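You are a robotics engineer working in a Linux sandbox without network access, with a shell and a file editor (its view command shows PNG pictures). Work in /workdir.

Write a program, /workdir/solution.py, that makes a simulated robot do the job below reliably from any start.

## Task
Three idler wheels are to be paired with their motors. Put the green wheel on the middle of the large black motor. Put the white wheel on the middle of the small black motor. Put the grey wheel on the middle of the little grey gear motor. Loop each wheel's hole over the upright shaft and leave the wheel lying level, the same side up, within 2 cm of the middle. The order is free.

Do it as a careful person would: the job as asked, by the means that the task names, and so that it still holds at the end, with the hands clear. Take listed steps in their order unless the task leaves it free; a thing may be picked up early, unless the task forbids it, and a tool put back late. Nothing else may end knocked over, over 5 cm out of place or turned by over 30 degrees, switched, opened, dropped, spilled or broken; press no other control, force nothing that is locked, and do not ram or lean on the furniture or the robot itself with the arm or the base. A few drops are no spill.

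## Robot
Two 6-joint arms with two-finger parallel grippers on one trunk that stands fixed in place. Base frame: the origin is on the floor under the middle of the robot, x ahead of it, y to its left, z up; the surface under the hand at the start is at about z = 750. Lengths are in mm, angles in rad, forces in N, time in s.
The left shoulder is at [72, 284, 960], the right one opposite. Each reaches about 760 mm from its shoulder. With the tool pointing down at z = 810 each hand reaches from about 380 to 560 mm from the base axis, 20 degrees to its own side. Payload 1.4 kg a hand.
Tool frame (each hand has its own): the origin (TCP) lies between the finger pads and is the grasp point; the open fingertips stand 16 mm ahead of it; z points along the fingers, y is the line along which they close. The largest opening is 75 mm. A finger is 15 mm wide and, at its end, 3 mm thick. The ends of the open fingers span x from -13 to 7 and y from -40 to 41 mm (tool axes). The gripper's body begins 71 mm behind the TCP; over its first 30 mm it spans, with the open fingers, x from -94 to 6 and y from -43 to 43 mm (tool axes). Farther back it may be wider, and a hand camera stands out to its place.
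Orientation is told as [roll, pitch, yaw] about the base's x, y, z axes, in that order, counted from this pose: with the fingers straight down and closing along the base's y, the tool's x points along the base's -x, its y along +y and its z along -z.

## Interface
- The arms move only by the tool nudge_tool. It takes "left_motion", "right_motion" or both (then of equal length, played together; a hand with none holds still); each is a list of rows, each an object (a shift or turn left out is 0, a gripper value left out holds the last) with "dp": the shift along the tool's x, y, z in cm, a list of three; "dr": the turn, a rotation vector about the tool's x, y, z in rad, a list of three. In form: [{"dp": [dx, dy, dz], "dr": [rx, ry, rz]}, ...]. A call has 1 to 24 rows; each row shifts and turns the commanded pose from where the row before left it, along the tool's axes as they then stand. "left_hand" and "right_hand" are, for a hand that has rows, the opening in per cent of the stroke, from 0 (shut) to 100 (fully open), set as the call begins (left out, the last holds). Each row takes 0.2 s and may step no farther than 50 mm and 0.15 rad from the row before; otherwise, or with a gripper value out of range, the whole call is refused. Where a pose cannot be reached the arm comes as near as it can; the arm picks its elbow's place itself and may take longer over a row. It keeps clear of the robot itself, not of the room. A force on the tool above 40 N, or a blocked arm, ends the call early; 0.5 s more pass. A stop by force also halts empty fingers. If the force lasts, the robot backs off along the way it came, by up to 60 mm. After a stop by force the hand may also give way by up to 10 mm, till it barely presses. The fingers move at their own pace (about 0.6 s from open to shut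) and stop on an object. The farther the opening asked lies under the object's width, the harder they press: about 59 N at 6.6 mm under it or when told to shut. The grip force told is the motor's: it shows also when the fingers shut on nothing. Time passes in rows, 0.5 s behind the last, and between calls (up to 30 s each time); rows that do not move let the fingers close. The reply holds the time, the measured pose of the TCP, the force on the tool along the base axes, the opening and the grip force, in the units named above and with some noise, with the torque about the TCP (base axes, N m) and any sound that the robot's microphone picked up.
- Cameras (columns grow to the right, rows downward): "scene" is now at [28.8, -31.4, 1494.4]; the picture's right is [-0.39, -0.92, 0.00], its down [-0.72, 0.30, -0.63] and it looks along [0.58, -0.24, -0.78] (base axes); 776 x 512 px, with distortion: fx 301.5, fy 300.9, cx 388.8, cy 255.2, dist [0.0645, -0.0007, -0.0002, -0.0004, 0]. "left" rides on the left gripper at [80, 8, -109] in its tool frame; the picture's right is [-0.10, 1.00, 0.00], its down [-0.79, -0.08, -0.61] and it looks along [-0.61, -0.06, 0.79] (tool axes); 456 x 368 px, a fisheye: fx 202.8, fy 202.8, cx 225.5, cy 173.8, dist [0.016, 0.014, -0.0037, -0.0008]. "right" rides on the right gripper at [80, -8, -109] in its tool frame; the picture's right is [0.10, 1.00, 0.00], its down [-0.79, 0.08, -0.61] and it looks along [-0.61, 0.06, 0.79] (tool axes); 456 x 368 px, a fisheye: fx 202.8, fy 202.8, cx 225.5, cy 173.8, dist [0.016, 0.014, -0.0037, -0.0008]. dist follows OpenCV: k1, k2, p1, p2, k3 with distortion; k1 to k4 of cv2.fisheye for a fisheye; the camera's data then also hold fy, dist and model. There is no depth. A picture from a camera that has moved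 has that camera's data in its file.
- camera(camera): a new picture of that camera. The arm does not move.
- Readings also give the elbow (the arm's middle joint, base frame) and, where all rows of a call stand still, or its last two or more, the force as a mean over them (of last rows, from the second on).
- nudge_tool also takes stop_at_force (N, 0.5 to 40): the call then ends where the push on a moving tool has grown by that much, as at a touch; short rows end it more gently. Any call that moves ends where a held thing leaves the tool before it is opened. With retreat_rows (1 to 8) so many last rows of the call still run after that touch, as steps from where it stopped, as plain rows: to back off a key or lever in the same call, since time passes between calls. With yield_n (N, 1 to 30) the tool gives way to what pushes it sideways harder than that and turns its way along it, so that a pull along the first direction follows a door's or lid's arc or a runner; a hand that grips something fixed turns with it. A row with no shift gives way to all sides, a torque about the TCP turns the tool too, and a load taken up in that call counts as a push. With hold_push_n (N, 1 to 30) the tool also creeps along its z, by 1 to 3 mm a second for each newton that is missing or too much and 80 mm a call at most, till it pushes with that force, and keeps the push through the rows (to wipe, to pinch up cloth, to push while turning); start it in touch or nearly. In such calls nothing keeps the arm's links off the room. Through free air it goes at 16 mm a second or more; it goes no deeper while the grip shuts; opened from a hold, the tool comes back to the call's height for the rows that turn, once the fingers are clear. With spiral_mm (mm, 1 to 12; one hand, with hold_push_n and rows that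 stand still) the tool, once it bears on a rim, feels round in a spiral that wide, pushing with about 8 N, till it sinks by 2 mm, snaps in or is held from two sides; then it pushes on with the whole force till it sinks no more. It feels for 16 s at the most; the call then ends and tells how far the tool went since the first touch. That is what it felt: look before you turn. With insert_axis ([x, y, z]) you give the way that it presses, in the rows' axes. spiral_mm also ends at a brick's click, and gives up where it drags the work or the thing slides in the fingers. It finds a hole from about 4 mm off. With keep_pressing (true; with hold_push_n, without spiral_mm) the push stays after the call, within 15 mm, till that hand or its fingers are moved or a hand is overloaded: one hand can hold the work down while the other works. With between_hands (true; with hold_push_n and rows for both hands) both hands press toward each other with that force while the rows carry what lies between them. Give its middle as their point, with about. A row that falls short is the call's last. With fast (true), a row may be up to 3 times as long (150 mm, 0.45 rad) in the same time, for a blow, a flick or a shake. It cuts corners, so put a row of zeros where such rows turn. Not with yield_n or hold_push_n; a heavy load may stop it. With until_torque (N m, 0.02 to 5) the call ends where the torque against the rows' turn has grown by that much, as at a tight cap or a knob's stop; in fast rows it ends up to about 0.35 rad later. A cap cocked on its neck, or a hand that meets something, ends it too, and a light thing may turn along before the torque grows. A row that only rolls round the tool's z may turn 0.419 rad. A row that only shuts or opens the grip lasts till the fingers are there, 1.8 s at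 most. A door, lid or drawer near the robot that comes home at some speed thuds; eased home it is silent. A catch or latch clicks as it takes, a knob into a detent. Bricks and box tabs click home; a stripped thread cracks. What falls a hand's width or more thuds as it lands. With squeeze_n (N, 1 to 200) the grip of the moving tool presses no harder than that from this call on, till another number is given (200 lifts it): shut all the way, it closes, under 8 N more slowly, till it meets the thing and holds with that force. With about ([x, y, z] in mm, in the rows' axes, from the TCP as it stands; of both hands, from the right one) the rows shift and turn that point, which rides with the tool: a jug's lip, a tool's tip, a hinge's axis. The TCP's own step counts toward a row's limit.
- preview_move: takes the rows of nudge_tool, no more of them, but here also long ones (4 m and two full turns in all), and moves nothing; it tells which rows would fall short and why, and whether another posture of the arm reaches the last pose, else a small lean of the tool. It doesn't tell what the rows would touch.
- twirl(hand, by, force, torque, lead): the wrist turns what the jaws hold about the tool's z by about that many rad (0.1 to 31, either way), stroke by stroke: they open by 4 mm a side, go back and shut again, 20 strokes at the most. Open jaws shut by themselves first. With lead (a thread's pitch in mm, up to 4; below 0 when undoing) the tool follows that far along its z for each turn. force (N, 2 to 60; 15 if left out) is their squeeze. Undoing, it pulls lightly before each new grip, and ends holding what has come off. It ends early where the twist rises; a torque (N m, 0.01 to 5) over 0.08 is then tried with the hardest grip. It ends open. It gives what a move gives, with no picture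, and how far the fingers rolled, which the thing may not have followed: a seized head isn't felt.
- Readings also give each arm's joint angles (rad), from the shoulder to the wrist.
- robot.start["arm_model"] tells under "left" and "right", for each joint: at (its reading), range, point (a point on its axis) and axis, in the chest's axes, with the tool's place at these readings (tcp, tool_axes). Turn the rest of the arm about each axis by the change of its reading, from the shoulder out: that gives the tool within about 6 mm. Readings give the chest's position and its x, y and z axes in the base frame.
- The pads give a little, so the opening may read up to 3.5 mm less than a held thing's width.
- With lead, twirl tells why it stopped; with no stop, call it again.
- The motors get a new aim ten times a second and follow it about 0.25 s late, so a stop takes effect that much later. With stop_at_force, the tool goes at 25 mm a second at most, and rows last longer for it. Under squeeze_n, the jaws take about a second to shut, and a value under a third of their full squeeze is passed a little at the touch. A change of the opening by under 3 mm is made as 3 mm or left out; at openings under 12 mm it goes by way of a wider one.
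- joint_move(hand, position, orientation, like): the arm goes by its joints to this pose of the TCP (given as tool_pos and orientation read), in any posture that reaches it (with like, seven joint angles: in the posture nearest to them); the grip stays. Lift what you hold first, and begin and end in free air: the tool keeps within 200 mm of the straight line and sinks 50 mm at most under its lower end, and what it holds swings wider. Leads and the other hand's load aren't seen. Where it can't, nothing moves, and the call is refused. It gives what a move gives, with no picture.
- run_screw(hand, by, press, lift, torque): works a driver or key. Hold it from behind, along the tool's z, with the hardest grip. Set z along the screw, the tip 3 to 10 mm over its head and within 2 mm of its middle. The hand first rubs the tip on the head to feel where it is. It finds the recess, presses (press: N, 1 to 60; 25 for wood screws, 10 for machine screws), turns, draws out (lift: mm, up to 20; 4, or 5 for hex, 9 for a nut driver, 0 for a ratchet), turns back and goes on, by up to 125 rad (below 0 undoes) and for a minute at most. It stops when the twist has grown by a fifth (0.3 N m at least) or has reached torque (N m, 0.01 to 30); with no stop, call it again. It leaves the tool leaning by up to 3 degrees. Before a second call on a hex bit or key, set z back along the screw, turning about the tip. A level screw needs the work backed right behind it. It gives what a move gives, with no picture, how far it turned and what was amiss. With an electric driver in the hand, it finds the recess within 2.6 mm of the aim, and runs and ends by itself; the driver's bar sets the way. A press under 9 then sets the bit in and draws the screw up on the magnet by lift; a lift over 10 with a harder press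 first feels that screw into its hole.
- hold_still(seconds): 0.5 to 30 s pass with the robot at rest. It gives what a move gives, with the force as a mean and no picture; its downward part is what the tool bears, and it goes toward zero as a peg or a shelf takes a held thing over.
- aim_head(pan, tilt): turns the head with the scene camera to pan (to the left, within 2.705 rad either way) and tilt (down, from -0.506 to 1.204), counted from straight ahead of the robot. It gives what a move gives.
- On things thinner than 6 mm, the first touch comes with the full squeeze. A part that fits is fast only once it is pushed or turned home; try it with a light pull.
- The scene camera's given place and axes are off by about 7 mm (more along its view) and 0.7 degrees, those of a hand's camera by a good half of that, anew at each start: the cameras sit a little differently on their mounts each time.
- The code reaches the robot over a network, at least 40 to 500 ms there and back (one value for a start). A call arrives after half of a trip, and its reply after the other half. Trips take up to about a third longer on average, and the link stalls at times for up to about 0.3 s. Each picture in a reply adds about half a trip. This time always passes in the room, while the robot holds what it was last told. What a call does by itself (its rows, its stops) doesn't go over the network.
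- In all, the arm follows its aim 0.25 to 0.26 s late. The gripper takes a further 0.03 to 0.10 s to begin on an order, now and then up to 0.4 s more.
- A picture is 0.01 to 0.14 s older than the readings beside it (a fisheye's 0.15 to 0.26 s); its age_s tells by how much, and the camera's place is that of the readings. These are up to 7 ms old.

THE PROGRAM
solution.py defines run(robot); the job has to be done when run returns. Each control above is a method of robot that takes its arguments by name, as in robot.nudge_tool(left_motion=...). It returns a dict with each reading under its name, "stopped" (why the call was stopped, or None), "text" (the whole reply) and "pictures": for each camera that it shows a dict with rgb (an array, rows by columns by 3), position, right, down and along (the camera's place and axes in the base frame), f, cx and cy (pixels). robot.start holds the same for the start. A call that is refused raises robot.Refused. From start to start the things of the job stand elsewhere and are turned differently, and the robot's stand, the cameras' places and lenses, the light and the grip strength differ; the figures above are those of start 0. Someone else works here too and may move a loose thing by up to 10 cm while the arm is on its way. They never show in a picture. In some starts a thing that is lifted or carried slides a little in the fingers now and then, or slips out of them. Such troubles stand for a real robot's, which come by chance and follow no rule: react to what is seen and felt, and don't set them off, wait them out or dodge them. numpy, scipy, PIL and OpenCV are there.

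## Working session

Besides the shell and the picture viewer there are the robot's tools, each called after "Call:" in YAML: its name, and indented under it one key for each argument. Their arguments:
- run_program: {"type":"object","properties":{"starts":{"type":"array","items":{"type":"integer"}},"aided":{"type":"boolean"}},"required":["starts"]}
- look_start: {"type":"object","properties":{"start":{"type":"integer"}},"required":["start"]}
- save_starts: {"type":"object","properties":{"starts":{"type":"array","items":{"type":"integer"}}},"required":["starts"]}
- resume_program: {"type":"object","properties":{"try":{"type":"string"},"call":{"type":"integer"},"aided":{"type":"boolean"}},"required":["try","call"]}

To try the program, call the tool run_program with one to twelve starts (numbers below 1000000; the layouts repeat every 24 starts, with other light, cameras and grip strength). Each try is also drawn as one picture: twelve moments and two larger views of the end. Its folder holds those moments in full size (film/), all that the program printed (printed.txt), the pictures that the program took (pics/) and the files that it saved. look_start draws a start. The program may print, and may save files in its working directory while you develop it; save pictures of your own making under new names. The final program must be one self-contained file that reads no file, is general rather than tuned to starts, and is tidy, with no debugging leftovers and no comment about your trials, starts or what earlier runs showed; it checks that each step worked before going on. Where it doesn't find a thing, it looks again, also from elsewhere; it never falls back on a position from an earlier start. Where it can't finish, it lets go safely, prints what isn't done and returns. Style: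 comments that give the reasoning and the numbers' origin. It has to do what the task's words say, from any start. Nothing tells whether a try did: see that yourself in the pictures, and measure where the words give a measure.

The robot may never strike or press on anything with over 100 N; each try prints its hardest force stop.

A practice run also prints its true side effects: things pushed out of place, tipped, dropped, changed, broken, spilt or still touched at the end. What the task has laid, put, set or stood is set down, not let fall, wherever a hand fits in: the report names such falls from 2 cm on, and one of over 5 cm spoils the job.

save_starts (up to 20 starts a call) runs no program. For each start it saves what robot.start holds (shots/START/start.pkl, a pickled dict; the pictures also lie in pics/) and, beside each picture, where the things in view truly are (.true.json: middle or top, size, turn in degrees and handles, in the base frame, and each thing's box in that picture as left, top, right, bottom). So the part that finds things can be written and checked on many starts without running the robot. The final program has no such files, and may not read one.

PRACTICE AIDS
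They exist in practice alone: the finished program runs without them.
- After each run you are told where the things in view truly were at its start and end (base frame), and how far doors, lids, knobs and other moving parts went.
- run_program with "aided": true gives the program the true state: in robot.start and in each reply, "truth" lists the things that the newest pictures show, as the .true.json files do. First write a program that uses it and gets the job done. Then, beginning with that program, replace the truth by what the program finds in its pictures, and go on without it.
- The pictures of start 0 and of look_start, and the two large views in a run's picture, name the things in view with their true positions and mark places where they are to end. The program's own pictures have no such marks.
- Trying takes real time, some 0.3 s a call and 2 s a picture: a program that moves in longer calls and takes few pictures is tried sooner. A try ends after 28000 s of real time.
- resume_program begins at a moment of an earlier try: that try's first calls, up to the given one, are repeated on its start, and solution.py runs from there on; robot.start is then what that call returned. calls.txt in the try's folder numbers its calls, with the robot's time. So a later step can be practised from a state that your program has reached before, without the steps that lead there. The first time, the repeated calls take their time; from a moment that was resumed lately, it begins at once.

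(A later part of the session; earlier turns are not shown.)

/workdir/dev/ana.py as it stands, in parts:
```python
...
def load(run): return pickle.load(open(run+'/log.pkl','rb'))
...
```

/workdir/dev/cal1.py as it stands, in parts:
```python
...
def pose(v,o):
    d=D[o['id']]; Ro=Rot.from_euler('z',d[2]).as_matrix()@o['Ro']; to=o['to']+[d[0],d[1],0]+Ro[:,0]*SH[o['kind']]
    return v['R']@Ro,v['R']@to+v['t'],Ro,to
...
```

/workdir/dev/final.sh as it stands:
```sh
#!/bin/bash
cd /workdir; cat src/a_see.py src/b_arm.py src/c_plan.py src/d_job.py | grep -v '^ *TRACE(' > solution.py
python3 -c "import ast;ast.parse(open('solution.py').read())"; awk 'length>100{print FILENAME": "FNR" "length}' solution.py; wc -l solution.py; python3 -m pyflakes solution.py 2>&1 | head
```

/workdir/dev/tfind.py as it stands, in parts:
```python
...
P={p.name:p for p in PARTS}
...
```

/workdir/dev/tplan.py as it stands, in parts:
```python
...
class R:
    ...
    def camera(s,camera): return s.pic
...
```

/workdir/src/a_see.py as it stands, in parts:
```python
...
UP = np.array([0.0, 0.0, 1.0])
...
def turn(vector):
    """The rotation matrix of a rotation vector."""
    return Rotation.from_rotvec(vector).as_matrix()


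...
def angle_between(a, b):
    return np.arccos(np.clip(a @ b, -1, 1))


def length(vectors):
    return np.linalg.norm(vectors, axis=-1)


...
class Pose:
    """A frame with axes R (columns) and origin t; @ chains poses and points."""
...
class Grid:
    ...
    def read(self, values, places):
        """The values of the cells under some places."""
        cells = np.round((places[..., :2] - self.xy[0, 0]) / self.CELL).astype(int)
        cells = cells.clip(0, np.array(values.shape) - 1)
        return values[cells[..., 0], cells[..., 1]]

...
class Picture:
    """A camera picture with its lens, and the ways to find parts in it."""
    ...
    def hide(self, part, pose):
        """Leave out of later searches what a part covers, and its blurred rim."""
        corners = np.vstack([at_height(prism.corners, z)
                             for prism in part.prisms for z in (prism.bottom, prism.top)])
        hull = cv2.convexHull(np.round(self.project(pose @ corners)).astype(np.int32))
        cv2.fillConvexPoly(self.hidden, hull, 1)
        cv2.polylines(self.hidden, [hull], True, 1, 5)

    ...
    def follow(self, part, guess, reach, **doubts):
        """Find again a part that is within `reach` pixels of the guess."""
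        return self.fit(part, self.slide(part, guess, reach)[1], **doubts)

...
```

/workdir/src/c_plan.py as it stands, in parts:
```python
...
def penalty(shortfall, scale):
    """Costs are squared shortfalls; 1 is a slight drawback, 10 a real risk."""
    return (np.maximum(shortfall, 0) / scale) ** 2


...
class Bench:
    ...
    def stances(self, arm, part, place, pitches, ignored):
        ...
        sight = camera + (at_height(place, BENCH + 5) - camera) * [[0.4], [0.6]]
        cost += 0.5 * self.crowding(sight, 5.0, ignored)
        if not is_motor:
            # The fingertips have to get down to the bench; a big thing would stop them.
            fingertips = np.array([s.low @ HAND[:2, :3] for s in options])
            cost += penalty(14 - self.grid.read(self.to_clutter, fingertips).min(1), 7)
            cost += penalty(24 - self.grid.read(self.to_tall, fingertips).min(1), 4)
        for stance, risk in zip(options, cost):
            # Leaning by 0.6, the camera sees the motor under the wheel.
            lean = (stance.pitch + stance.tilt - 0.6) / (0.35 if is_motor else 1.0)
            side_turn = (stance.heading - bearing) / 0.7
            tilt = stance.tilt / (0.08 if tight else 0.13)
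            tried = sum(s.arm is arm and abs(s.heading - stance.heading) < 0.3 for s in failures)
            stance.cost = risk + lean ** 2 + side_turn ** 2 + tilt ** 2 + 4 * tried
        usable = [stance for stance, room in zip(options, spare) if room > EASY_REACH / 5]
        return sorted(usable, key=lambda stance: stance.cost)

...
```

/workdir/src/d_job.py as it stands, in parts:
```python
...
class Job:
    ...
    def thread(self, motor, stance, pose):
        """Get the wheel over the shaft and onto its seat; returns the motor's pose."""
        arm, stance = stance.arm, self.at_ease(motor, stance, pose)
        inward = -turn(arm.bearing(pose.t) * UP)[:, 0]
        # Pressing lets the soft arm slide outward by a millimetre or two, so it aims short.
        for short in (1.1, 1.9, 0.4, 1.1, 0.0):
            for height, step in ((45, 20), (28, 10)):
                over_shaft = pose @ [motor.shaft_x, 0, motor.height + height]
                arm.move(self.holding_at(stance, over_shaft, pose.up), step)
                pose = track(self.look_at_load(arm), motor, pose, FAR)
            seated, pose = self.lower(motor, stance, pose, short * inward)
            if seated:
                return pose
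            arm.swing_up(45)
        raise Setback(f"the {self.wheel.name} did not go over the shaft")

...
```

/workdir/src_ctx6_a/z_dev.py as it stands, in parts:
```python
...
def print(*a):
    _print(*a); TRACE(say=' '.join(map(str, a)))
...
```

```bash
cd /workdir && cat > dev/tv2.py <<'E'
import sys; sys.path.insert(0,'dev')
from tfind import *
def multi(pic,part,pose,reach,tilts,pen=0.0,**k):
    top=pose@(part.seat*UP); ax=np.cross(top-pic.camera.t,UP); ax/=length(ax); res=[]
    for tl in tilts:
        R=turn(tl*ax); g=Pose(R,top-R@top)@pose
        res.append(pic.follow(part,g,reach,**k))
    return max(res,key=lambda s:s.quality-pen*angle_between(s.pose.up,UP)**2-0.0)
def step(v,pic,part,pose,reach,over):
    k={} if reach!=8 else dict(height_doubt=1.0,tilt_doubt=0.05,yaw_doubt=0.3) if over>22 else dict(height_doubt=1.0,tilt_doubt=0.01,yaw_doubt=0.03)
    return VAR[v](pic,part,pose,reach,over,k)
VAR=[lambda pic,part,pose,reach,over,k: pic.follow(part,pose,reach,**k),
     lambda pic,part,pose,reach,over,k: multi(pic,part,pose,reach,(0,-.06,.06) if reach!=8 else (0,),**k),
     lambda pic,part,pose,reach,over,k: multi(pic,part,pose,reach,(0,-.06,.06) if reach!=8 else (0,),5,**k),
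     lambda pic,part,pose,reach,over,k: multi(pic,part,pose,reach,(0,-.06,.06) if over>22 or reach!=8 else (0,),5,**k)]
if len(sys.argv)>1 and os.path.exists(sys.argv[1]): exec(open(sys.argv[1]).read())
def one(f):
    out=[]
    for seq in pickle.load(open(f,'rb')):
        part=P[seq['motor']]; poses=[Pose(*seq['first'])]*len(VAR); over=[99]*len(VAR); E=[]
        for s in seq['steps']:
            pic=Picture(s['data']); pic.camera=Pose(*s['cam']); w=Pose(*s['w']); pic.hide(P[seq['wheel']],w); row=[]
            for v in range(len(VAR)):
                seen=step(v,pic,part,poses[v],s['reach'],over[v]); p=poses[v]=seen.pose
                way=p@[part.shaft_x,0,part.seat]-w.t; left=-way@p.up; over[v]=left-(part.height-part.seat)
                if s['true'] is not None:
                    e=np.r_[((way+left*p.up-np.r_[s['true'][:2],0])@turn(s['hd']*UP))[:2],left-s['true'][2]]; row.append(np.r_[e,seen.quality])
            if row and 0<s['true'][2]-(part.height-part.seat)<16: E.append(row)
        if E: out.append((seq['run'],seq['i'],seq['motor'],seq['steps'][0]['lean'],np.array(E)))
    return out
if __name__=='__main__':
    from multiprocessing import Pool
    A=[x for o in Pool(2).map(one,sorted(glob.glob('dev/seqs/*.pkl')),1) for x in o]
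    for run,i,m,lean,E in A:
        e=E.mean(0); 
        if length(e[:,:2]).max()>(1.6 if 'gear' in m else 2.0): print(run,i,m,f'lean {lean:.2f}',' | '.join(f'{x[0]:4.1f} {x[1]:4.1f} {x[2]:4.1f} q{x[3]:.2f}' for x in e))
    for m in('large motor','small motor','gear motor'):
        E=np.array([a[4].mean(0) for a in A if a[2]==m]); print(m,len(E))
        for v in range(len(VAR)): print('  ',v,'mean',E[:,v].mean(0),'sd',E[:,v].std(0),'max',length(E[:,v,:2]).max().round(1))
E
time python3 dev/tv2.py
```

```text
014_start25 195 gear motor lean 0.83  7.8  1.4  0.2 q0.74 |  7.8  1.4  0.2 q0.74 |  7.8  1.4  0.2 q0.74 |  7.8  1.4  0.2 q0.74
014_start38 136 small motor lean 0.66  2.0  0.8  0.6 q0.92 |  2.0  0.8  0.6 q0.93 |  2.0  0.8  0.6 q0.93 |  2.0  0.8  0.6 q0.93
017_start107 301 large motor lean 0.13 -5.2  1.7  0.2 q0.62 | -3.0  0.3  0.6 q0.70 | -3.0  0.3  0.6 q0.70 | -3.0  0.3  0.6 q0.70
017_start108 318 small motor lean 1.05 -2.5 -0.1 -0.3 q0.91 | -2.5 -0.1 -0.3 q0.91 | -2.5 -0.1 -0.3 q0.91 | -2.5 -0.1 -0.3 q0.91
022_start155 279 large motor lean 0.14 -5.6  1.9  0.3 q0.60 | -3.2  0.4  0.8 q0.67 | -3.2  0.4  0.8 q0.67 | -3.1  0.4  0.8 q0.66
large motor 32
   0 mean [-0.5   0.11 -0.31  0.83] sd [1.39 0.49 0.34 0.08] max 5.9
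   1 mean [-0.36  0.02 -0.29  0.83] sd [0.9  0.25 0.39 0.07] max 3.2
   2 mean [-0.36  0.02 -0.29  0.83] sd [0.91 0.25 0.4  0.07] max 3.2
   3 mean [-0.36  0.02 -0.29  0.83] sd [0.9  0.25 0.4  0.07] max 3.1
small motor 27
   0 mean [-0.47 -0.05 -0.05  0.87] sd [1.08 0.34 0.38 0.05] max 2.5
   1 mean [-0.47 -0.05 -0.05  0.87] sd [1.08 0.34 0.38 0.05] max 2.5
   2 mean [-0.47 -0.05 -0.05  0.87] sd [1.08 0.34 0.38 0.05] max 2.5
   3 mean [-0.48 -0.05 -0.05  0.87] sd [1.07 0.34 0.38 0.05] max 2.5
gear motor 29
   0 mean [0.65 0.17 0.28 0.82] sd [1.52 0.46 0.29 0.04] max 7.9
   1 mean [0.64 0.17 0.28 0.82] sd [1.51 0.46 0.27 0.04] max 7.9
   2 mean [0.64 0.17 0.28 0.82] sd [1.52 0.46 0.27 0.05] max 7.9
   3 mean [0.56 0.17 0.25 0.82] sd [1.51 0.46 0.27 0.04] max 7.9
real	1m27.917s
user	2m52.828s
sys	0m0.684s
```

```bash
cd /workdir && cat > dev/v_a.py <<'E'
VAR=VAR[:2]
E
sed -i 's/if length(e\[:,:2\]).max()>(1.6 if .gear. in m else 2.0):/if lean<0.55 or length(e[:,:2]).max()>(1.6 if "gear" in m else 2.0):/' dev/tv2.py; python3 dev/tv2.py dev/v_a.py | sort -k6 -n | head -24
```

```text
gear motor 29
large motor 32
small motor 27
017_start107 301 large motor lean 0.13 -5.2  1.7  0.2 q0.62 | -3.0  0.3  0.6 q0.70
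022_start155 279 large motor lean 0.14 -5.6  1.9  0.3 q0.60 | -3.2  0.4  0.8 q0.67
020_start151 309 small motor lean 0.37 -0.6 -0.6  0.0 q0.76 | -0.6 -0.6  0.0 q0.76
022_start155 521 large motor lean 0.39 -0.0 -0.2 -0.2 q0.69 |  0.0 -0.2 -0.2 q0.68
022_start157 118 small motor lean 0.45  0.2 -0.6 -0.5 q0.84 |  0.2 -0.6 -0.5 q0.84
014_start33 224 large motor lean 0.47  0.2  0.2 -0.4 q0.84 |  0.2  0.2 -0.4 q0.84
021_start154 181 large motor lean 0.48 -0.4  0.2 -0.8 q0.78 | -0.4  0.2 -0.8 q0.78
018_start99 348 gear motor lean 0.50  1.3  0.8  1.0 q0.83 |  1.1  0.7  0.8 q0.84
014_start38 36 gear motor lean 0.53 -0.6  0.1 -0.0 q0.76 | -0.6  0.1 -0.0 q0.76
020_start150 97 gear motor lean 0.53 -0.1 -0.6 -0.2 q0.85 | -0.1 -0.6 -0.2 q0.85
022_start156 41 large motor lean 0.53 -0.3 -0.1 -0.9 q0.80 | -0.3 -0.1 -0.9 q0.79
014_start31 58 small motor lean 0.54  0.4 -0.3  0.5 q0.83 |  0.4 -0.3  0.5 q0.82
021_start151 286 gear motor lean 0.55 -0.4 -0.5 -0.3 q0.79 | -0.4 -0.5 -0.2 q0.79
014_start38 136 small motor lean 0.66  2.0  0.8  0.6 q0.92 |  2.0  0.8  0.6 q0.93
   0 mean [0.65 0.17 0.28 0.82] sd [1.52 0.46 0.29 0.04] max 7.9
   1 mean [0.64 0.17 0.28 0.82] sd [1.51 0.46 0.27 0.04] max 7.9
   0 mean [-0.5   0.11 -0.31  0.83] sd [1.39 0.49 0.34 0.08] max 5.9
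   1 mean [-0.36  0.02 -0.29  0.83] sd [0.9  0.25 0.39 0.07] max 3.2
014_start25 195 gear motor lean 0.83  7.8  1.4  0.2 q0.74 |  7.8  1.4  0.2 q0.74
   0 mean [-0.47 -0.05 -0.05  0.87] sd [1.08 0.34 0.38 0.05] max 2.5
   1 mean [-0.47 -0.05 -0.05  0.87] sd [1.08 0.34 0.38 0.05] max 2.5
```

```bash
cd /workdir && python3 - <<'E'
p='src/c_plan.py'; s=open(p).read()
old=s[s.index("            # Leaning by 0.6, the camera sees"):s.index("        usable = [stance")]
new='''            # Leaning by 0.6, the camera sees the motor under the wheel. Under 0.35
            # it looks down so steeply that the motor's edges run together.
            lean = stance.pitch + stance.tilt
            view = (lean - 0.6) ** 2
            if is_motor:
                view = 8 * view + penalty(0.35 - lean, 0.05)
            side_turn = (stance.heading - bearing) / 0.7
            tilt = stance.tilt / (0.08 if tight else 0.13)
            tried = sum(s.arm is arm and abs(s.heading - stance.heading) < 0.3 for s in failures)
            stance.cost = risk + view + side_turn ** 2 + tilt ** 2 + 4 * tried
'''
s=s.replace(old,new); open(p,'w').write(s)
p='src/d_job.py'; s=open(p).read()
s=s.replace('''        # Pressing lets the soft arm slide outward by a millimetre or two, so it aims short.
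        for short in (1.1, 1.9, 0.4, 1.1, 0.0):
''','''        # Pressing lets the soft arm slide outward by a millimetre or two, so it
        # aims short. After a miss it tries nearer and farther, by shares of the play.
        for short in 1.1 + motor.play * np.array([0, 0.75, -0.65, 0, -1]):
''')
open(p,'w').write(s)
E
dev/final.sh 2>&1 | head -3; grep -n "TRACE\|pickle\|open(" solution.py; sed -n '/^# -* the job/,$p' solution.py | sed -n 1,150p
```

```text
1345 solution.py
python3.13: No module named pyflakes
553:    def is_open(self):
# ------------------------------------------------------------------- the job

# A score of Picture.find is the product of four shares; 0.7 in each makes a find.
FOUND = 0.25
MOVED = 140  # how far off a moved thing may show: 10 cm and the cameras' errors
# Pixels that a part may stray in a hand picture over a long move, and over a short step.
FAR, NEAR = 14, 8
HEAD_VIEWS = ((0.0, 0.9), (0.45, 0.85), (-0.45, 0.85))  # pan and tilt
SQUEEZE = 45.0  # N; holds a wheel firmly against a push on its hole


def track(picture, part, pose, reach, **doubts):
    """A part's pose near where it just was; at least half its outline has to show."""
    seen = picture.follow(part, pose, reach, **doubts)
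    if seen.quality < 0.5:
        raise OutOfSight(part)
    return seen.pose


class Job:
    def __init__(self, robot):
        self.robot, self.bench = robot, Bench()
        self.arms = [Arm(robot, "left"), Arm(robot, "right")]
        # The wheel that is held, the stance it was taken at, and its pose in the tool's frame.
        self.wheel = self.taken_at = self.grip = None
        self.stance = None  # the one that an arm has last gone to

    # -- finding the parts

    def aim_head(self, view):
        self.robot.aim_head(pan=view[0], tilt=view[1])
        self.robot.hold_still(seconds=0.5)  # a picture is older than the readings

    def head_picture(self):
        return Picture(self.robot.camera(camera="scene")["pictures"]["scene"])

    def further_views(self):
        """Pictures from all round: with the head turned, then from above with each hand."""
        for view in HEAD_VIEWS:
            self.aim_head(view)
            yield self.head_picture()
        for arm in self.arms:
            for bearing in np.sign(arm.shoulder[1]) * np.array([0.2, -0.3, -0.8]):
                lookout = bearing, SWING_RADIUS, BENCH + 200
                arm.travel(arm.from_shoulder(lookout, grip_pose(0.25).R))
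                yield arm.look()
            arm.park()

    def loose_parts(self):
        return [part for part in PARTS if part not in self.bench.finished]

    def spot(self, picture, parts, least=FOUND):
        """Score, part and pose of those parts that a picture shows; no two may share a place."""
        bench, best = self.bench, {}
        finds = [(score * bench.credit(part, pose.t), part, pose)
                 for part in parts for score, pose in picture.find(part, bench.reach)]
        taken = [bench.places[part] for part in bench.finished]
        for score, part, pose in sorted(finds, key=lambda find: -find[0]):
            if score > least and part not in best and all(apart(pose.t, t) > 35 for t in taken):
                best[part] = score, part, pose
                taken.append(pose.t)
        return list(best.values())

    def note_all(self, picture, parts):
        poses = {part: pose for _, part, pose in self.spot(picture, parts)}
        for part, pose in poses.items():
            self.bench.note(part, pose)
        return poses

    def park(self):
        for arm in self.arms:
            arm.park()

    def search(self, parts):
        """Look all round until each part is seen well, and map its best sighting.
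        Even a faint one is worth going to, as the hand checks it before it acts."""
        best = dict.fromkeys(parts, 0.0)
        for picture in self.further_views():
            for score, part, pose in self.spot(picture, self.loose_parts(), FOUND / 2):
                if part in best and score > best[part]:
                    best[part] = score
                    self.bench.note(part, pose)
            if min(best.values()) > 1.5 * FOUND:
                break
        self.park()
        self.aim_head(HEAD_VIEWS[0])

    def survey(self):
        """Map the bench with the head; search for what that does not show."""
        bench = self.bench
        self.park()
        self.aim_head(HEAD_VIEWS[0])
        overview = self.head_picture()
        self.check_finished(overview)
        poses = self.note_all(overview, self.loose_parts())
        missing = [part for part in PARTS if part not in bench.places]
        if missing:
            self.search(missing)
        for part, place in bench.places.items():
            overview.hide(part, poses.get(part, Pose(np.eye(3), place)))
        bench.map_obstacles(overview)

    def check_finished(self, picture):
        """Follow the finished pairs, and reopen one that has come apart."""
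        bench = self.bench
        for wheel, motor in MOTOR_OF.items():
            if wheel not in bench.finished:
                continue
            seen = [pose.t for score, pose in picture.find(wheel, bench.reach, motor.seat)
                    if score > FOUND / 2]
            if any(apart(place, bench.places[wheel]) < 20 for place in seen):
                continue
            if any(score > FOUND for score, _ in picture.find(motor, bench.reach)):
                print(f"The {wheel.name} is no longer on the {motor.name}.")
                bench.finished -= {wheel, motor}
                del bench.places[wheel], bench.places[motor]
            elif seen:
                bench.places[wheel], bench.places[motor] = seen[0], at_height(seen[0], BENCH)

    def find_near(self, picture, part, stance):
        """The part's pose in a hand picture, if it still stands at the stance."""
        found = picture.find(part, Grid(stance.place, MOVED, MOVED))
        # Six degrees of misreading and the head's own error come to 45 mm; it
        # may be more where a part keeps seeming moved.
        doubt = 45 + 20 * len(self.bench.failures_at(stance.place))
        for score, pose in found:
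            # Where the head saw it, half the score will do.
            if apart(pose.t, stance.place) < doubt and score > max(FOUND, found[0][0]) / 2:
                return pose
        if found and found[0][0] > FOUND:
            print(f"The {part.name} is not where it was mapped.")
            self.bench.note(part, found[0][1])
        else:
            self.bench.strike_off(part)
        return None

    def others_moved(self, ignored):
        """Look with the head whether the parts round about still stand as mapped."""
        moved, places = False, self.bench.places
        mapped = [part for part in self.loose_parts() if part in places]
        for _, part, pose in self.spot(self.head_picture(), mapped):
            if part is not ignored and 30 < apart(pose.t, places[part]) < MOVED:
                print(f"The {part.name} is not where it was mapped.")
                self.bench.note(part, pose)
                moved = True
        return moved

    # -- taking a wheel

    def go_to(self, stance):
```

Call:
run_program:
  starts: [200,201,202,203,204,205,206,207,208,209,210,211]

```text
start 200: the program ran to its end; ended at 216 s after 181 calls; force stops 0; side effects: none; picture: runs/023_start200/film.png
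truly, at the start (base frame, mm): green idler wheel middle [628.0, -147.0, 756.0], turned -99.0 degrees; large stepper motor middle [406.0, -164.0, 775.0], turned -173.0 degrees; white idler wheel middle [560.0, 163.0, 756.0], turned 68.0 degrees; small stepper motor marked x middle [713.0, 26.0, 770.0], turned -74.0 degrees; grey idler wheel middle [565.0, 412.0, 756.0], turned 121.0 degrees; small gear motor middle [647.0, 179.0, 763.0], turned -37.0 degrees; black cable clip middle [434.0, 66.0, 755.0], turned 63.0 degrees; brown prototype board middle [450.0, 8.0, 752.0], turned 59.0 degrees; yellow motor strap middle [448.0, -68.0, 752.0], turned 63.0 degrees; large stepper motor shaft middle [410.0, -163.0, 809.0], turned to 0.0 degrees (shut 0.0, open 360.0); boom upper link middle [612.0, -539.0, 987.0], turned to -0.0 degrees (shut 0.0, open 20.0); boom signal wire middle [635.0, -433.0, 980.0]; boom forearm middle [617.0, -508.0, 1056.0], turned to 0.0 degrees (shut 0.0, open 25.0); boom servo wire middle [647.0, -438.0, 966.0]; bottle cap middle [410.0, -800.0, 966.0], turned 90.0 degrees; boom turntable middle [657.0, -449.0, 852.0], turned to -0.0 degrees (shut 0.0, open 20.0)
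truly, at the end (base frame, mm): green idler wheel middle [412.0, -163.0, 807.0], turned -92.0 degrees; large stepper motor middle [406.0, -164.0, 775.0], turned -173.0 degrees; white idler wheel middle [715.0, 27.0, 796.0], turned 4.0 degrees; small stepper motor marked x middle [713.0, 26.0, 770.0], turned -74.0 degrees; grey idler wheel middle [648.0, 180.0, 779.0], turned -177.0 degrees; small gear motor middle [647.0, 179.0, 763.0], turned -37.0 degrees; bottle cap middle [410.0, -800.0, 966.0], turned 90.0 degrees; large stepper motor shaft middle [410.0, -163.0, 809.0], turned to -0.0 degrees (shut 0.0, open 360.0); tight bore of the green idler wheel middle [412.0, -163.0, 809.0], slid to 0.0 (shut 0.0, open 5.0); boom upper link middle [612.0, -539.0, 987.0], turned to -0.0 degrees (shut 0.0, open 20.0); water bottle middle [410.0, -800.0, 854.0], turned 90.0 degrees; boom forearm middle [617.0, -508.0, 1056.0], turned to 0.0 degrees (shut 0.0, open 25.0); boom signal wire middle [635.0, -433.0, 980.0]; boom servo wire middle [647.0, -438.0, 966.0]
truly, parts that move: large stepper motor shaft turns from 0 (shut) to 360 (open) degrees: 0 at the start, 0 to 0 on the way, -0 at the end; boom upper link turns from 0 (shut) to 20 (open) degrees: -0 at the start, -0 to -0 on the way, -0 at the end; boom forearm turns from 0 (shut) to 25 (open) degrees: 0 at the start, 0 to 0 on the way, 0 at the end; boom turntable turns from 0 (shut) to 20 (open) degrees: -0 at the start, -0 to -0 on the way, -0 at the end; lens focus ring turns from 0 (shut) to 120 (open) degrees: 0 at the start, 0 to 0 on the way, 0 at the end; camera head turns from 0 (shut) to 40 (open) degrees: 0 at the start, 0 to 0 on the way, 0 at the end; tight bore of the green idler wheel slides from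 0 (shut) to 5 (open) mm: 0 at the start, 0 to 0 on the way, 0 at the end; shaft of the small stepper motor marked x turns from 0 (shut) to 360 (open) degrees: -0 at the start, -0 to -0 on the way, 0 at the end
The green wheel lies on the large motor.
The white wheel lies on the small motor.
The grey wheel lies on the gear motor.

start 201: the program ran to its end; ended at 188 s after 174 calls; force stops 0; side effects: none; picture: runs/023_start201/film.png
truly, at the start (base frame, mm): green idler wheel middle [501.0, -319.0, 756.0], turned 134.0 degrees; large stepper motor middle [318.0, -278.0, 775.0], turned 97.0 degrees; white idler wheel middle [435.0, -59.0, 756.0], turned -134.0 degrees; small stepper motor marked x middle [626.0, -130.0, 770.0], turned 172.0 degrees; grey idler wheel middle [519.0, 203.0, 756.0], turned -41.0 degrees; small gear motor middle [598.0, 137.0, 763.0], turned -73.0 degrees; bottle cap middle [360.0, -750.0, 966.0], turned 90.0 degrees; water bottle middle [360.0, -750.0, 854.0], turned 90.0 degrees; tight bore of the white idler wheel middle [435.0, -59.0, 758.0], slid to 0.0 (shut 0.0, open 5.0); boom upper link middle [562.0, -489.0, 987.0], turned to -0.0 degrees (shut 0.0, open 20.0); black cable clip middle [384.0, -129.0, 755.0], turned 63.0 degrees; large stepper motor shaft middle [319.0, -282.0, 809.0], turned to 0.0 degrees (shut 0.0, open 360.0); boom forearm middle [567.0, -458.0, 1056.0], turned to 0.0 degrees (shut 0.0, open 25.0); gear motor shaft middle [600.0, 137.0, 783.0], turned to 0.0 degrees (shut 0.0, open 360.0); red link wire middle [617.0, -542.0, 822.0]; brown prototype board middle [400.0, -187.0, 752.0], turned 59.0 degrees
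truly, at the end (base frame, mm): green idler wheel middle [319.0, -283.0, 807.0], turned 155.0 degrees; large stepper motor middle [318.0, -278.0, 775.0], turned 97.0 degrees; white idler wheel middle [631.0, -130.0, 796.0], turned -150.0 degrees; small stepper motor marked x middle [626.0, -130.0, 770.0], turned 172.0 degrees; grey idler wheel middle [601.0, 137.0, 779.0], turned -46.0 degrees; small gear motor middle [598.0, 137.0, 763.0], turned -72.0 degrees; tight bore of the green idler wheel middle [319.0, -283.0, 809.0], slid to 0.0 (shut 0.0, open 5.0); large stepper motor shaft middle [319.0, -282.0, 809.0], turned to 0.0 degrees (shut 0.0, open 360.0); bottle cap middle [360.0, -750.0, 966.0], turned 90.0 degrees; water bottle middle [360.0, -750.0, 854.0], turned 90.0 degrees; boom upper link middle [562.0, -489.0, 987.0], turned to -0.0 degrees (shut 0.0, open 20.0); yellow motor strap middle [398.0, -263.0, 752.0], turned 63.0 degrees; boom forearm middle [567.0, -458.0, 1056.0], turned to 0.0 degrees (shut 0.0, open 25.0); boom signal wire middle [585.0, -383.0, 980.0]; boom servo wire middle [597.0, -388.0, 966.0]; brown prototype board middle [400.0, -187.0, 752.0], turned 59.0 degrees
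truly, parts that move: tight bore of the white idler wheel slides from 0 (shut) to 5 (open) mm: 0 at the start, 0 to 0 on the way, 0 at the end; boom upper link turns from 0 (shut) to 20 (open) degrees: -0 at the start, -0 to -0 on the way, -0 at the end; large stepper motor shaft turns from 0 (shut) to 360 (open) degrees: 0 at the start, 0 to 0 on the way, 0 at the end; boom forearm turns from 0 (shut) to 25 (open) degrees: 0 at the start, 0 to 0 on the way, 0 at the end; gear motor shaft turns from 0 (shut) to 360 (open) degrees: 0 at the start, 0 to 0 on the way, 0 at the end; boom turntable turns from 0 (shut) to 20 (open) degrees: -0 at the start, -0 to -0 on the way, -0 at the end; tight bore of the green idler wheel slides from 0 (shut) to 5 (open) mm: 0 at the start, 0 to 0 on the way, 0 at the end; shaft of the small stepper motor marked x turns from 0 (shut) to 360 (open) degrees: 0 at the start, 0 to 0 on the way, -0 at the end
The white wheel lies on the small motor.
The grey wheel lies on the gear motor.
The green wheel lies on the large motor.

start 202: the program ran to its end; ended at 251 s after 194 calls; force stops 0; side effects: none; picture: runs/023_start202/film.png
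truly, at the start (base frame, mm): green idler wheel middle [626.0, -183.0, 756.0], turned 142.0 degrees; large stepper motor middle [325.0, -214.0, 775.0], turned -119.0 degrees; white idler wheel middle [383.0, 134.0, 756.0], turned 134.0 degrees; small stepper motor marked x middle [629.0, 80.0, 770.0], turned -137.0 degrees; grey idler wheel middle [538.0, 216.0, 756.0], turned 91.0 degrees; small gear motor middle [703.0, 145.0, 763.0], turned -31.0 degrees; tight bore of the white idler wheel middle [383.0, 134.0, 758.0], slid to 0.0 (shut 0.0, open 5.0); boom upper link middle [562.0, -539.0, 987.0], turned to -0.0 degrees (shut 0.0, open 20.0); large stepper motor shaft middle [327.0, -210.0, 809.0], turned to 0.0 degrees (shut 0.0, open 360.0); boom forearm middle [567.0, -508.0, 1056.0], turned to 0.0 degrees (shut 0.0, open 25.0); black cable clip middle [384.0, -8.0, 755.0], turned 63.0 degrees; boom signal wire middle [585.0, -433.0, 980.0]; boom servo wire middle [597.0, -438.0, 966.0]; brown prototype board middle [400.0, -66.0, 752.0], turned 59.0 degrees; boom video cable middle [631.0, -444.0, 980.0]; boom turntable middle [607.0, -449.0, 852.0], turned to -0.0 degrees (shut 0.0, open 20.0)
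truly, at the end (base frame, mm): green idler wheel middle [327.0, -211.0, 807.0], turned 162.0 degrees; large stepper motor middle [325.0, -214.0, 775.0], turned -119.0 degrees; white idler wheel middle [631.0, 84.0, 796.0], turned 169.0 degrees; small stepper motor marked x middle [629.0, 80.0, 770.0], turned -137.0 degrees; grey idler wheel middle [707.0, 147.0, 779.0], turned 101.0 degrees; small gear motor middle [705.0, 145.0, 763.0], turned -31.0 degrees; tight bore of the green idler wheel middle [327.0, -211.0, 809.0], slid to 0.0 (shut 0.0, open 5.0); large stepper motor shaft middle [327.0, -210.0, 809.0], turned to 0.0 degrees (shut 0.0, open 360.0); boom upper link middle [562.0, -539.0, 987.0], turned to -0.0 degrees (shut 0.0, open 20.0); boom forearm middle [567.0, -508.0, 1056.0], turned to 0.0 degrees (shut 0.0, open 25.0); boom signal wire middle [585.0, -433.0, 980.0]; boom servo wire middle [597.0, -438.0, 966.0]; water bottle middle [360.0, -800.0, 854.0], turned 90.0 degrees; boom turntable middle [607.0, -449.0, 852.0], turned to -0.0 degrees (shut 0.0, open 20.0); boom video cable middle [631.0, -444.0, 980.0]; yellow motor strap middle [398.0, -142.0, 752.0], turned 63.0 degrees
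truly, parts that move: tight bore of the white idler wheel slides from 0 (shut) to 5 (open) mm: 0 at the start, 0 to 0 on the way, 0 at the end; boom upper link turns from 0 (shut) to 20 (open) degrees: -0 at the start, -0 to -0 on the way, -0 at the end; large stepper motor shaft turns from 0 (shut) to 360 (open) degrees: 0 at the start, 0 to 0 on the way, 0 at the end; boom forearm turns from 0 (shut) to 25 (open) degrees: 0 at the start, 0 to 0 on the way, 0 at the end; boom turntable turns from 0 (shut) to 20 (open) degrees: -0 at the start, -0 to -0 on the way, -0 at the end; tight bore of the grey idler wheel slides from 0 (shut) to 5 (open) mm: 0 at the start, 0 to 0 on the way, 0 at the end; shaft of the small stepper motor marked x turns from 0 (shut) to 360 (open) degrees: 0 at the start, 0 to 0 on the way, -0 at the end; gear motor shaft turns from 0 (shut) to 360 (open) degrees: 0 at the start, 0 to 0 on the way, -0 at the end
Setback: the white wheel is not where it just was.
The white wheel lies on the small motor.
The green wheel lies on the large motor.
The grey wheel lies on the gear motor.

start 203: the program ran to its end; ended at 268 s after 262 calls; force stops 0; side effects: none; picture: runs/023_start203/film.png
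truly, at the start (base frame, mm): green idler wheel middle [609.0, -34.0, 756.0], turned -102.0 degrees; large stepper motor middle [399.0, -129.0, 775.0], turned 53.0 degrees; white idler wheel middle [385.0, 292.0, 756.0], turned 32.0 degrees; small stepper motor marked x middle [691.0, -3.0, 770.0], turned -26.0 degrees; grey idler wheel middle [581.0, 367.0, 756.0], turned -26.0 degrees; small gear motor middle [603.0, 180.0, 763.0], turned -29.0 degrees; tight bore of the white idler wheel middle [385.0, 292.0, 758.0], slid to 0.0 (shut 0.0, open 5.0); black cable clip middle [384.0, 82.0, 755.0], turned 63.0 degrees; brown prototype board middle [400.0, 23.0, 752.0], turned 59.0 degrees; boom signal wire middle [585.0, -433.0, 980.0]; boom upper link middle [562.0, -539.0, 987.0], turned to -0.0 degrees (shut 0.0, open 20.0); boom forearm middle [567.0, -508.0, 1056.0], turned to 0.0 degrees (shut 0.0, open 25.0); boom servo wire middle [597.0, -438.0, 966.0]; gear motor shaft middle [604.0, 182.0, 783.0], turned to 0.0 degrees (shut 0.0, open 360.0); yellow motor strap middle [398.0, -53.0, 752.0], turned 63.0 degrees; boom turntable middle [607.0, -449.0, 852.0], turned to -0.0 degrees (shut 0.0, open 20.0)
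truly, at the end (base frame, mm): green idler wheel middle [396.0, -134.0, 807.0], turned -102.0 degrees; large stepper motor middle [399.0, -129.0, 775.0], turned 53.0 degrees; white idler wheel middle [685.0, 1.0, 796.0], turned 7.0 degrees; small stepper motor marked x middle [691.0, -3.0, 770.0], turned -26.0 degrees; grey idler wheel middle [613.0, 180.0, 779.0], turned -46.0 degrees; small gear motor middle [611.0, 179.0, 763.0], turned -33.0 degrees; boom upper link middle [562.0, -539.0, 987.0], turned to -0.0 degrees (shut 0.0, open 20.0); boom forearm middle [567.0, -508.0, 1056.0], turned to 0.0 degrees (shut 0.0, open 25.0); boom signal wire middle [585.0, -433.0, 980.0]; water bottle middle [360.0, -800.0, 854.0], turned 90.0 degrees; boom servo wire middle [597.0, -438.0, 966.0]; tight bore of the green idler wheel middle [396.0, -134.0, 809.0], slid to 0.0 (shut 0.0, open 5.0); large stepper motor shaft middle [396.0, -133.0, 809.0], turned to -0.0 degrees (shut 0.0, open 360.0); boom turntable middle [607.0, -449.0, 852.0], turned to -0.0 degrees (shut 0.0, open 20.0); boom video cable middle [631.0, -444.0, 980.0]
truly, parts that move: tight bore of the white idler wheel slides from 0 (shut) to 5 (open) mm: 0 at the start, 0 to 0 on the way, 0 at the end; boom upper link turns from 0 (shut) to 20 (open) degrees: -0 at the start, -0 to -0 on the way, -0 at the end; boom forearm turns from 0 (shut) to 25 (open) degrees: 0 at the start, 0 to 0 on the way, 0 at the end; gear motor shaft turns from 0 (shut) to 360 (open) degrees: 0 at the start, 0 to 0 on the way, 0 at the end; boom turntable turns from 0 (shut) to 20 (open) degrees: -0 at the start, -0 to -0 on the way, -0 at the end; large stepper motor shaft turns from 0 (shut) to 360 (open) degrees: 0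 at the start, 0 to 0 on the way, -0 at the end; camera head turns from 0 (shut) to 40 (open) degrees: 0 at the start, 0 to 0 on the way, 0 at the end; lens focus ring turns from 0 (shut) to 120 (open) degrees: 0 at the start, 0 to 0 on the way, 0 at the end
The green wheel lies on the large motor.
The white wheel lies on the small motor.
The grey wheel lies on the gear motor.

start 204: the program ran to its end; ended at 273 s after 213 calls; force stops 0; side effects: none; picture: runs/023_start204/film.png
truly, at the start (base frame, mm): green idler wheel middle [524.0, -244.0, 756.0], turned -161.0 degrees; large stepper motor middle [399.0, -362.0, 775.0], turned -17.0 degrees; white idler wheel middle [368.0, 49.0, 756.0], turned 36.0 degrees; small stepper motor marked x middle [740.0, -133.0, 770.0], turned -64.0 degrees; grey idler wheel middle [472.0, 81.0, 756.0], turned 142.0 degrees; small gear motor middle [589.0, -29.0, 763.0], turned 99.0 degrees; tight bore of the white idler wheel middle [368.0, 49.0, 758.0], slid to 0.0 (shut 0.0, open 5.0); tight bore of the grey idler wheel middle [472.0, 81.0, 758.0], slid to 0.0 (shut 0.0, open 5.0); large stepper motor shaft middle [395.0, -361.0, 809.0], turned to 0.0 degrees (shut 0.0, open 360.0); yellow motor strap middle [398.0, -262.0, 752.0], turned 63.0 degrees; brown prototype board middle [400.0, -186.0, 752.0], turned 59.0 degrees; black cable clip middle [384.0, -128.0, 755.0], turned 63.0 degrees; boom signal wire middle [585.0, -333.0, 980.0]; boom servo wire middle [597.0, -338.0, 966.0]; boom forearm middle [567.0, -408.0, 1056.0], turned to 0.0 degrees (shut 0.0, open 25.0); gear motor shaft middle [587.0, -30.0, 783.0], turned to 0.0 degrees (shut 0.0, open 360.0)
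truly, at the end (base frame, mm): green idler wheel middle [393.0, -360.0, 807.0], turned -135.0 degrees; large stepper motor middle [399.0, -362.0, 775.0], turned -17.0 degrees; white idler wheel middle [735.0, -128.0, 796.0], turned -11.0 degrees; small stepper motor marked x middle [740.0, -133.0, 770.0], turned -64.0 degrees; grey idler wheel middle [590.0, -28.0, 779.0], turned 109.0 degrees; small gear motor middle [591.0, -28.0, 763.0], turned 99.0 degrees; large stepper motor shaft middle [395.0, -361.0, 809.0], turned to 0.0 degrees (shut 0.0, open 360.0); water bottle middle [360.0, -700.0, 854.0], turned 90.0 degrees; boom upper link middle [562.0, -439.0, 987.0], turned to -0.0 degrees (shut 0.0, open 20.0); yellow motor strap middle [398.0, -262.0, 752.0], turned 63.0 degrees; boom forearm middle [567.0, -408.0, 1056.0], turned to 0.0 degrees (shut 0.0, open 25.0); boom signal wire middle [585.0, -333.0, 980.0]; brown prototype board middle [400.0, -186.0, 752.0], turned 59.0 degrees; boom servo wire middle [597.0, -338.0, 966.0]; boom turntable middle [607.0, -349.0, 852.0], turned to -0.0 degrees (shut 0.0, open 20.0); red link wire middle [617.0, -492.0, 822.0]
truly, parts that move: tight bore of the white idler wheel slides from 0 (shut) to 5 (open) mm: 0 at the start, 0 to 0 on the way, 0 at the end; tight bore of the grey idler wheel slides from 0 (shut) to 5 (open) mm: 0 at the start, 0 to 0 on the way, 0 at the end; large stepper motor shaft turns from 0 (shut) to 360 (open) degrees: 0 at the start, 0 to 0 on the way, 0 at the end; boom forearm turns from 0 (shut) to 25 (open) degrees: 0 at the start, 0 to 0 on the way, 0 at the end; gear motor shaft turns from 0 (shut) to 360 (open) degrees: 0 at the start, 0 to 0 on the way, 0 at the end; boom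 upper link turns from 0 (shut) to 20 (open) degrees: -0 at the start, -0 to -0 on the way, -0 at the end; boom turntable turns from 0 (shut) to 20 (open) degrees: -0 at the start, -0 to -0 on the way, -0 at the end; tight bore of the green idler wheel slides from 0 (shut) to 5 (open) mm: 0 at the start, 0 to 0 on the way, 0 at the end
Setback: the fingers did not get round the green wheel.
The green wheel lies on the large motor.
The grey wheel lies on the gear motor.
The white wheel lies on the small motor.

start 205: the program ran to its end; ended at 278 s after 220 calls; force stops 0; side effects: none; picture: runs/023_start205/film.png
truly, at the start (base frame, mm): green idler wheel middle [428.0, 58.0, 756.0], turned -28.0 degrees; large stepper motor middle [265.0, -149.0, 775.0], turned -177.0 degrees; white idler wheel middle [278.0, 283.0, 756.0], turned 60.0 degrees; small stepper motor marked x middle [594.0, 181.0, 770.0], turned 31.0 degrees; grey idler wheel middle [451.0, 258.0, 756.0], turned 83.0 degrees; small gear motor middle [665.0, 238.0, 763.0], turned -170.0 degrees; large stepper motor shaft middle [269.0, -149.0, 809.0], turned to 0.0 degrees (shut 0.0, open 360.0); yellow motor strap middle [348.0, -24.0, 752.0], turned 63.0 degrees; brown prototype board middle [350.0, 52.0, 752.0], turned 59.0 degrees; black cable clip middle [334.0, 110.0, 755.0], turned 63.0 degrees; tight bore of the white idler wheel middle [278.0, 283.0, 758.0], slid to 0.0 (shut 0.0, open 5.0); boom signal wire middle [535.0, -333.0, 980.0]; boom servo wire middle [547.0, -338.0, 966.0]; boom turntable middle [557.0, -349.0, 852.0], turned to -0.0 degrees (shut 0.0, open 20.0); press lever middle [616.0, 530.0, 1031.0], turned to -0.0 degrees (shut 0.0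, open 125.0); boom video cable middle [581.0, -344.0, 980.0]
truly, at the end (base frame, mm): green idler wheel middle [270.0, -147.0, 807.0], turned -88.0 degrees; large stepper motor middle [265.0, -149.0, 775.0], turned -177.0 degrees; white idler wheel middle [587.0, 180.0, 796.0], turned 109.0 degrees; small stepper motor marked x middle [594.0, 181.0, 770.0], turned 31.0 degrees; grey idler wheel middle [668.0, 235.0, 779.0], turned 98.0 degrees; small gear motor middle [666.0, 238.0, 763.0], turned -170.0 degrees; water bottle middle [310.0, -700.0, 854.0], turned 90.0 degrees; boom upper link middle [512.0, -439.0, 987.0], turned to -0.0 degrees (shut 0.0, open 20.0); boom forearm middle [517.0, -408.0, 1056.0], turned to 0.0 degrees (shut 0.0, open 25.0); boom signal wire middle [535.0, -333.0, 980.0]; large stepper motor shaft middle [269.0, -149.0, 809.0], turned to -0.0 degrees (shut 0.0, open 360.0); tight bore of the green idler wheel middle [270.0, -147.0, 809.0], slid to 0.0 (shut 0.0, open 5.0); boom servo wire middle [547.0, -338.0, 966.0]; boom turntable middle [557.0, -349.0, 852.0], turned to -0.0 degrees (shut 0.0, open 20.0); boom video cable middle [581.0, -344.0, 980.0]; red link wire middle [567.0, -492.0, 822.0]
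truly, parts that move: large stepper motor shaft turns from 0 (shut) to 360 (open) degrees: 0 at the start, 0 to 0 on the way, -0 at the end; tight bore of the white idler wheel slides from 0 (shut) to 5 (open) mm: 0 at the start, 0 to 0 on the way, 0 at the end; boom turntable turns from 0 (shut) to 20 (open) degrees: -0 at the start, -0 to -0 on the way, -0 at the end; press lever turns from 0 (shut) to 125 (open) degrees: -0 at the start, -0 to -0 on the way, -0 at the end; boom upper link turns from 0 (shut) to 20 (open) degrees: -0 at the start, -0 to -0 on the way, -0 at the end; boom forearm turns from 0 (shut) to 25 (open) degrees: 0 at the start, 0 to 0 on the way, 0 at the end; tight bore of the grey idler wheel slides from 0 (shut) to 5 (open) mm: 0 at the start, 0 to 0 on the way, 0 at the end; press ram slides from 0 (shut) to 34 (open) mm: 0 at the start, 0 to 0 on the way, 0 at the end
The gear motor is not where it was mapped.
The green wheel lies on the large motor.
The white wheel lies on the small motor.
The grey wheel lies on the gear motor.

start 206: the program ran to its end; ended at 243 s after 169 calls; force stops 0; side effects: none; picture: runs/023_start206/film.png
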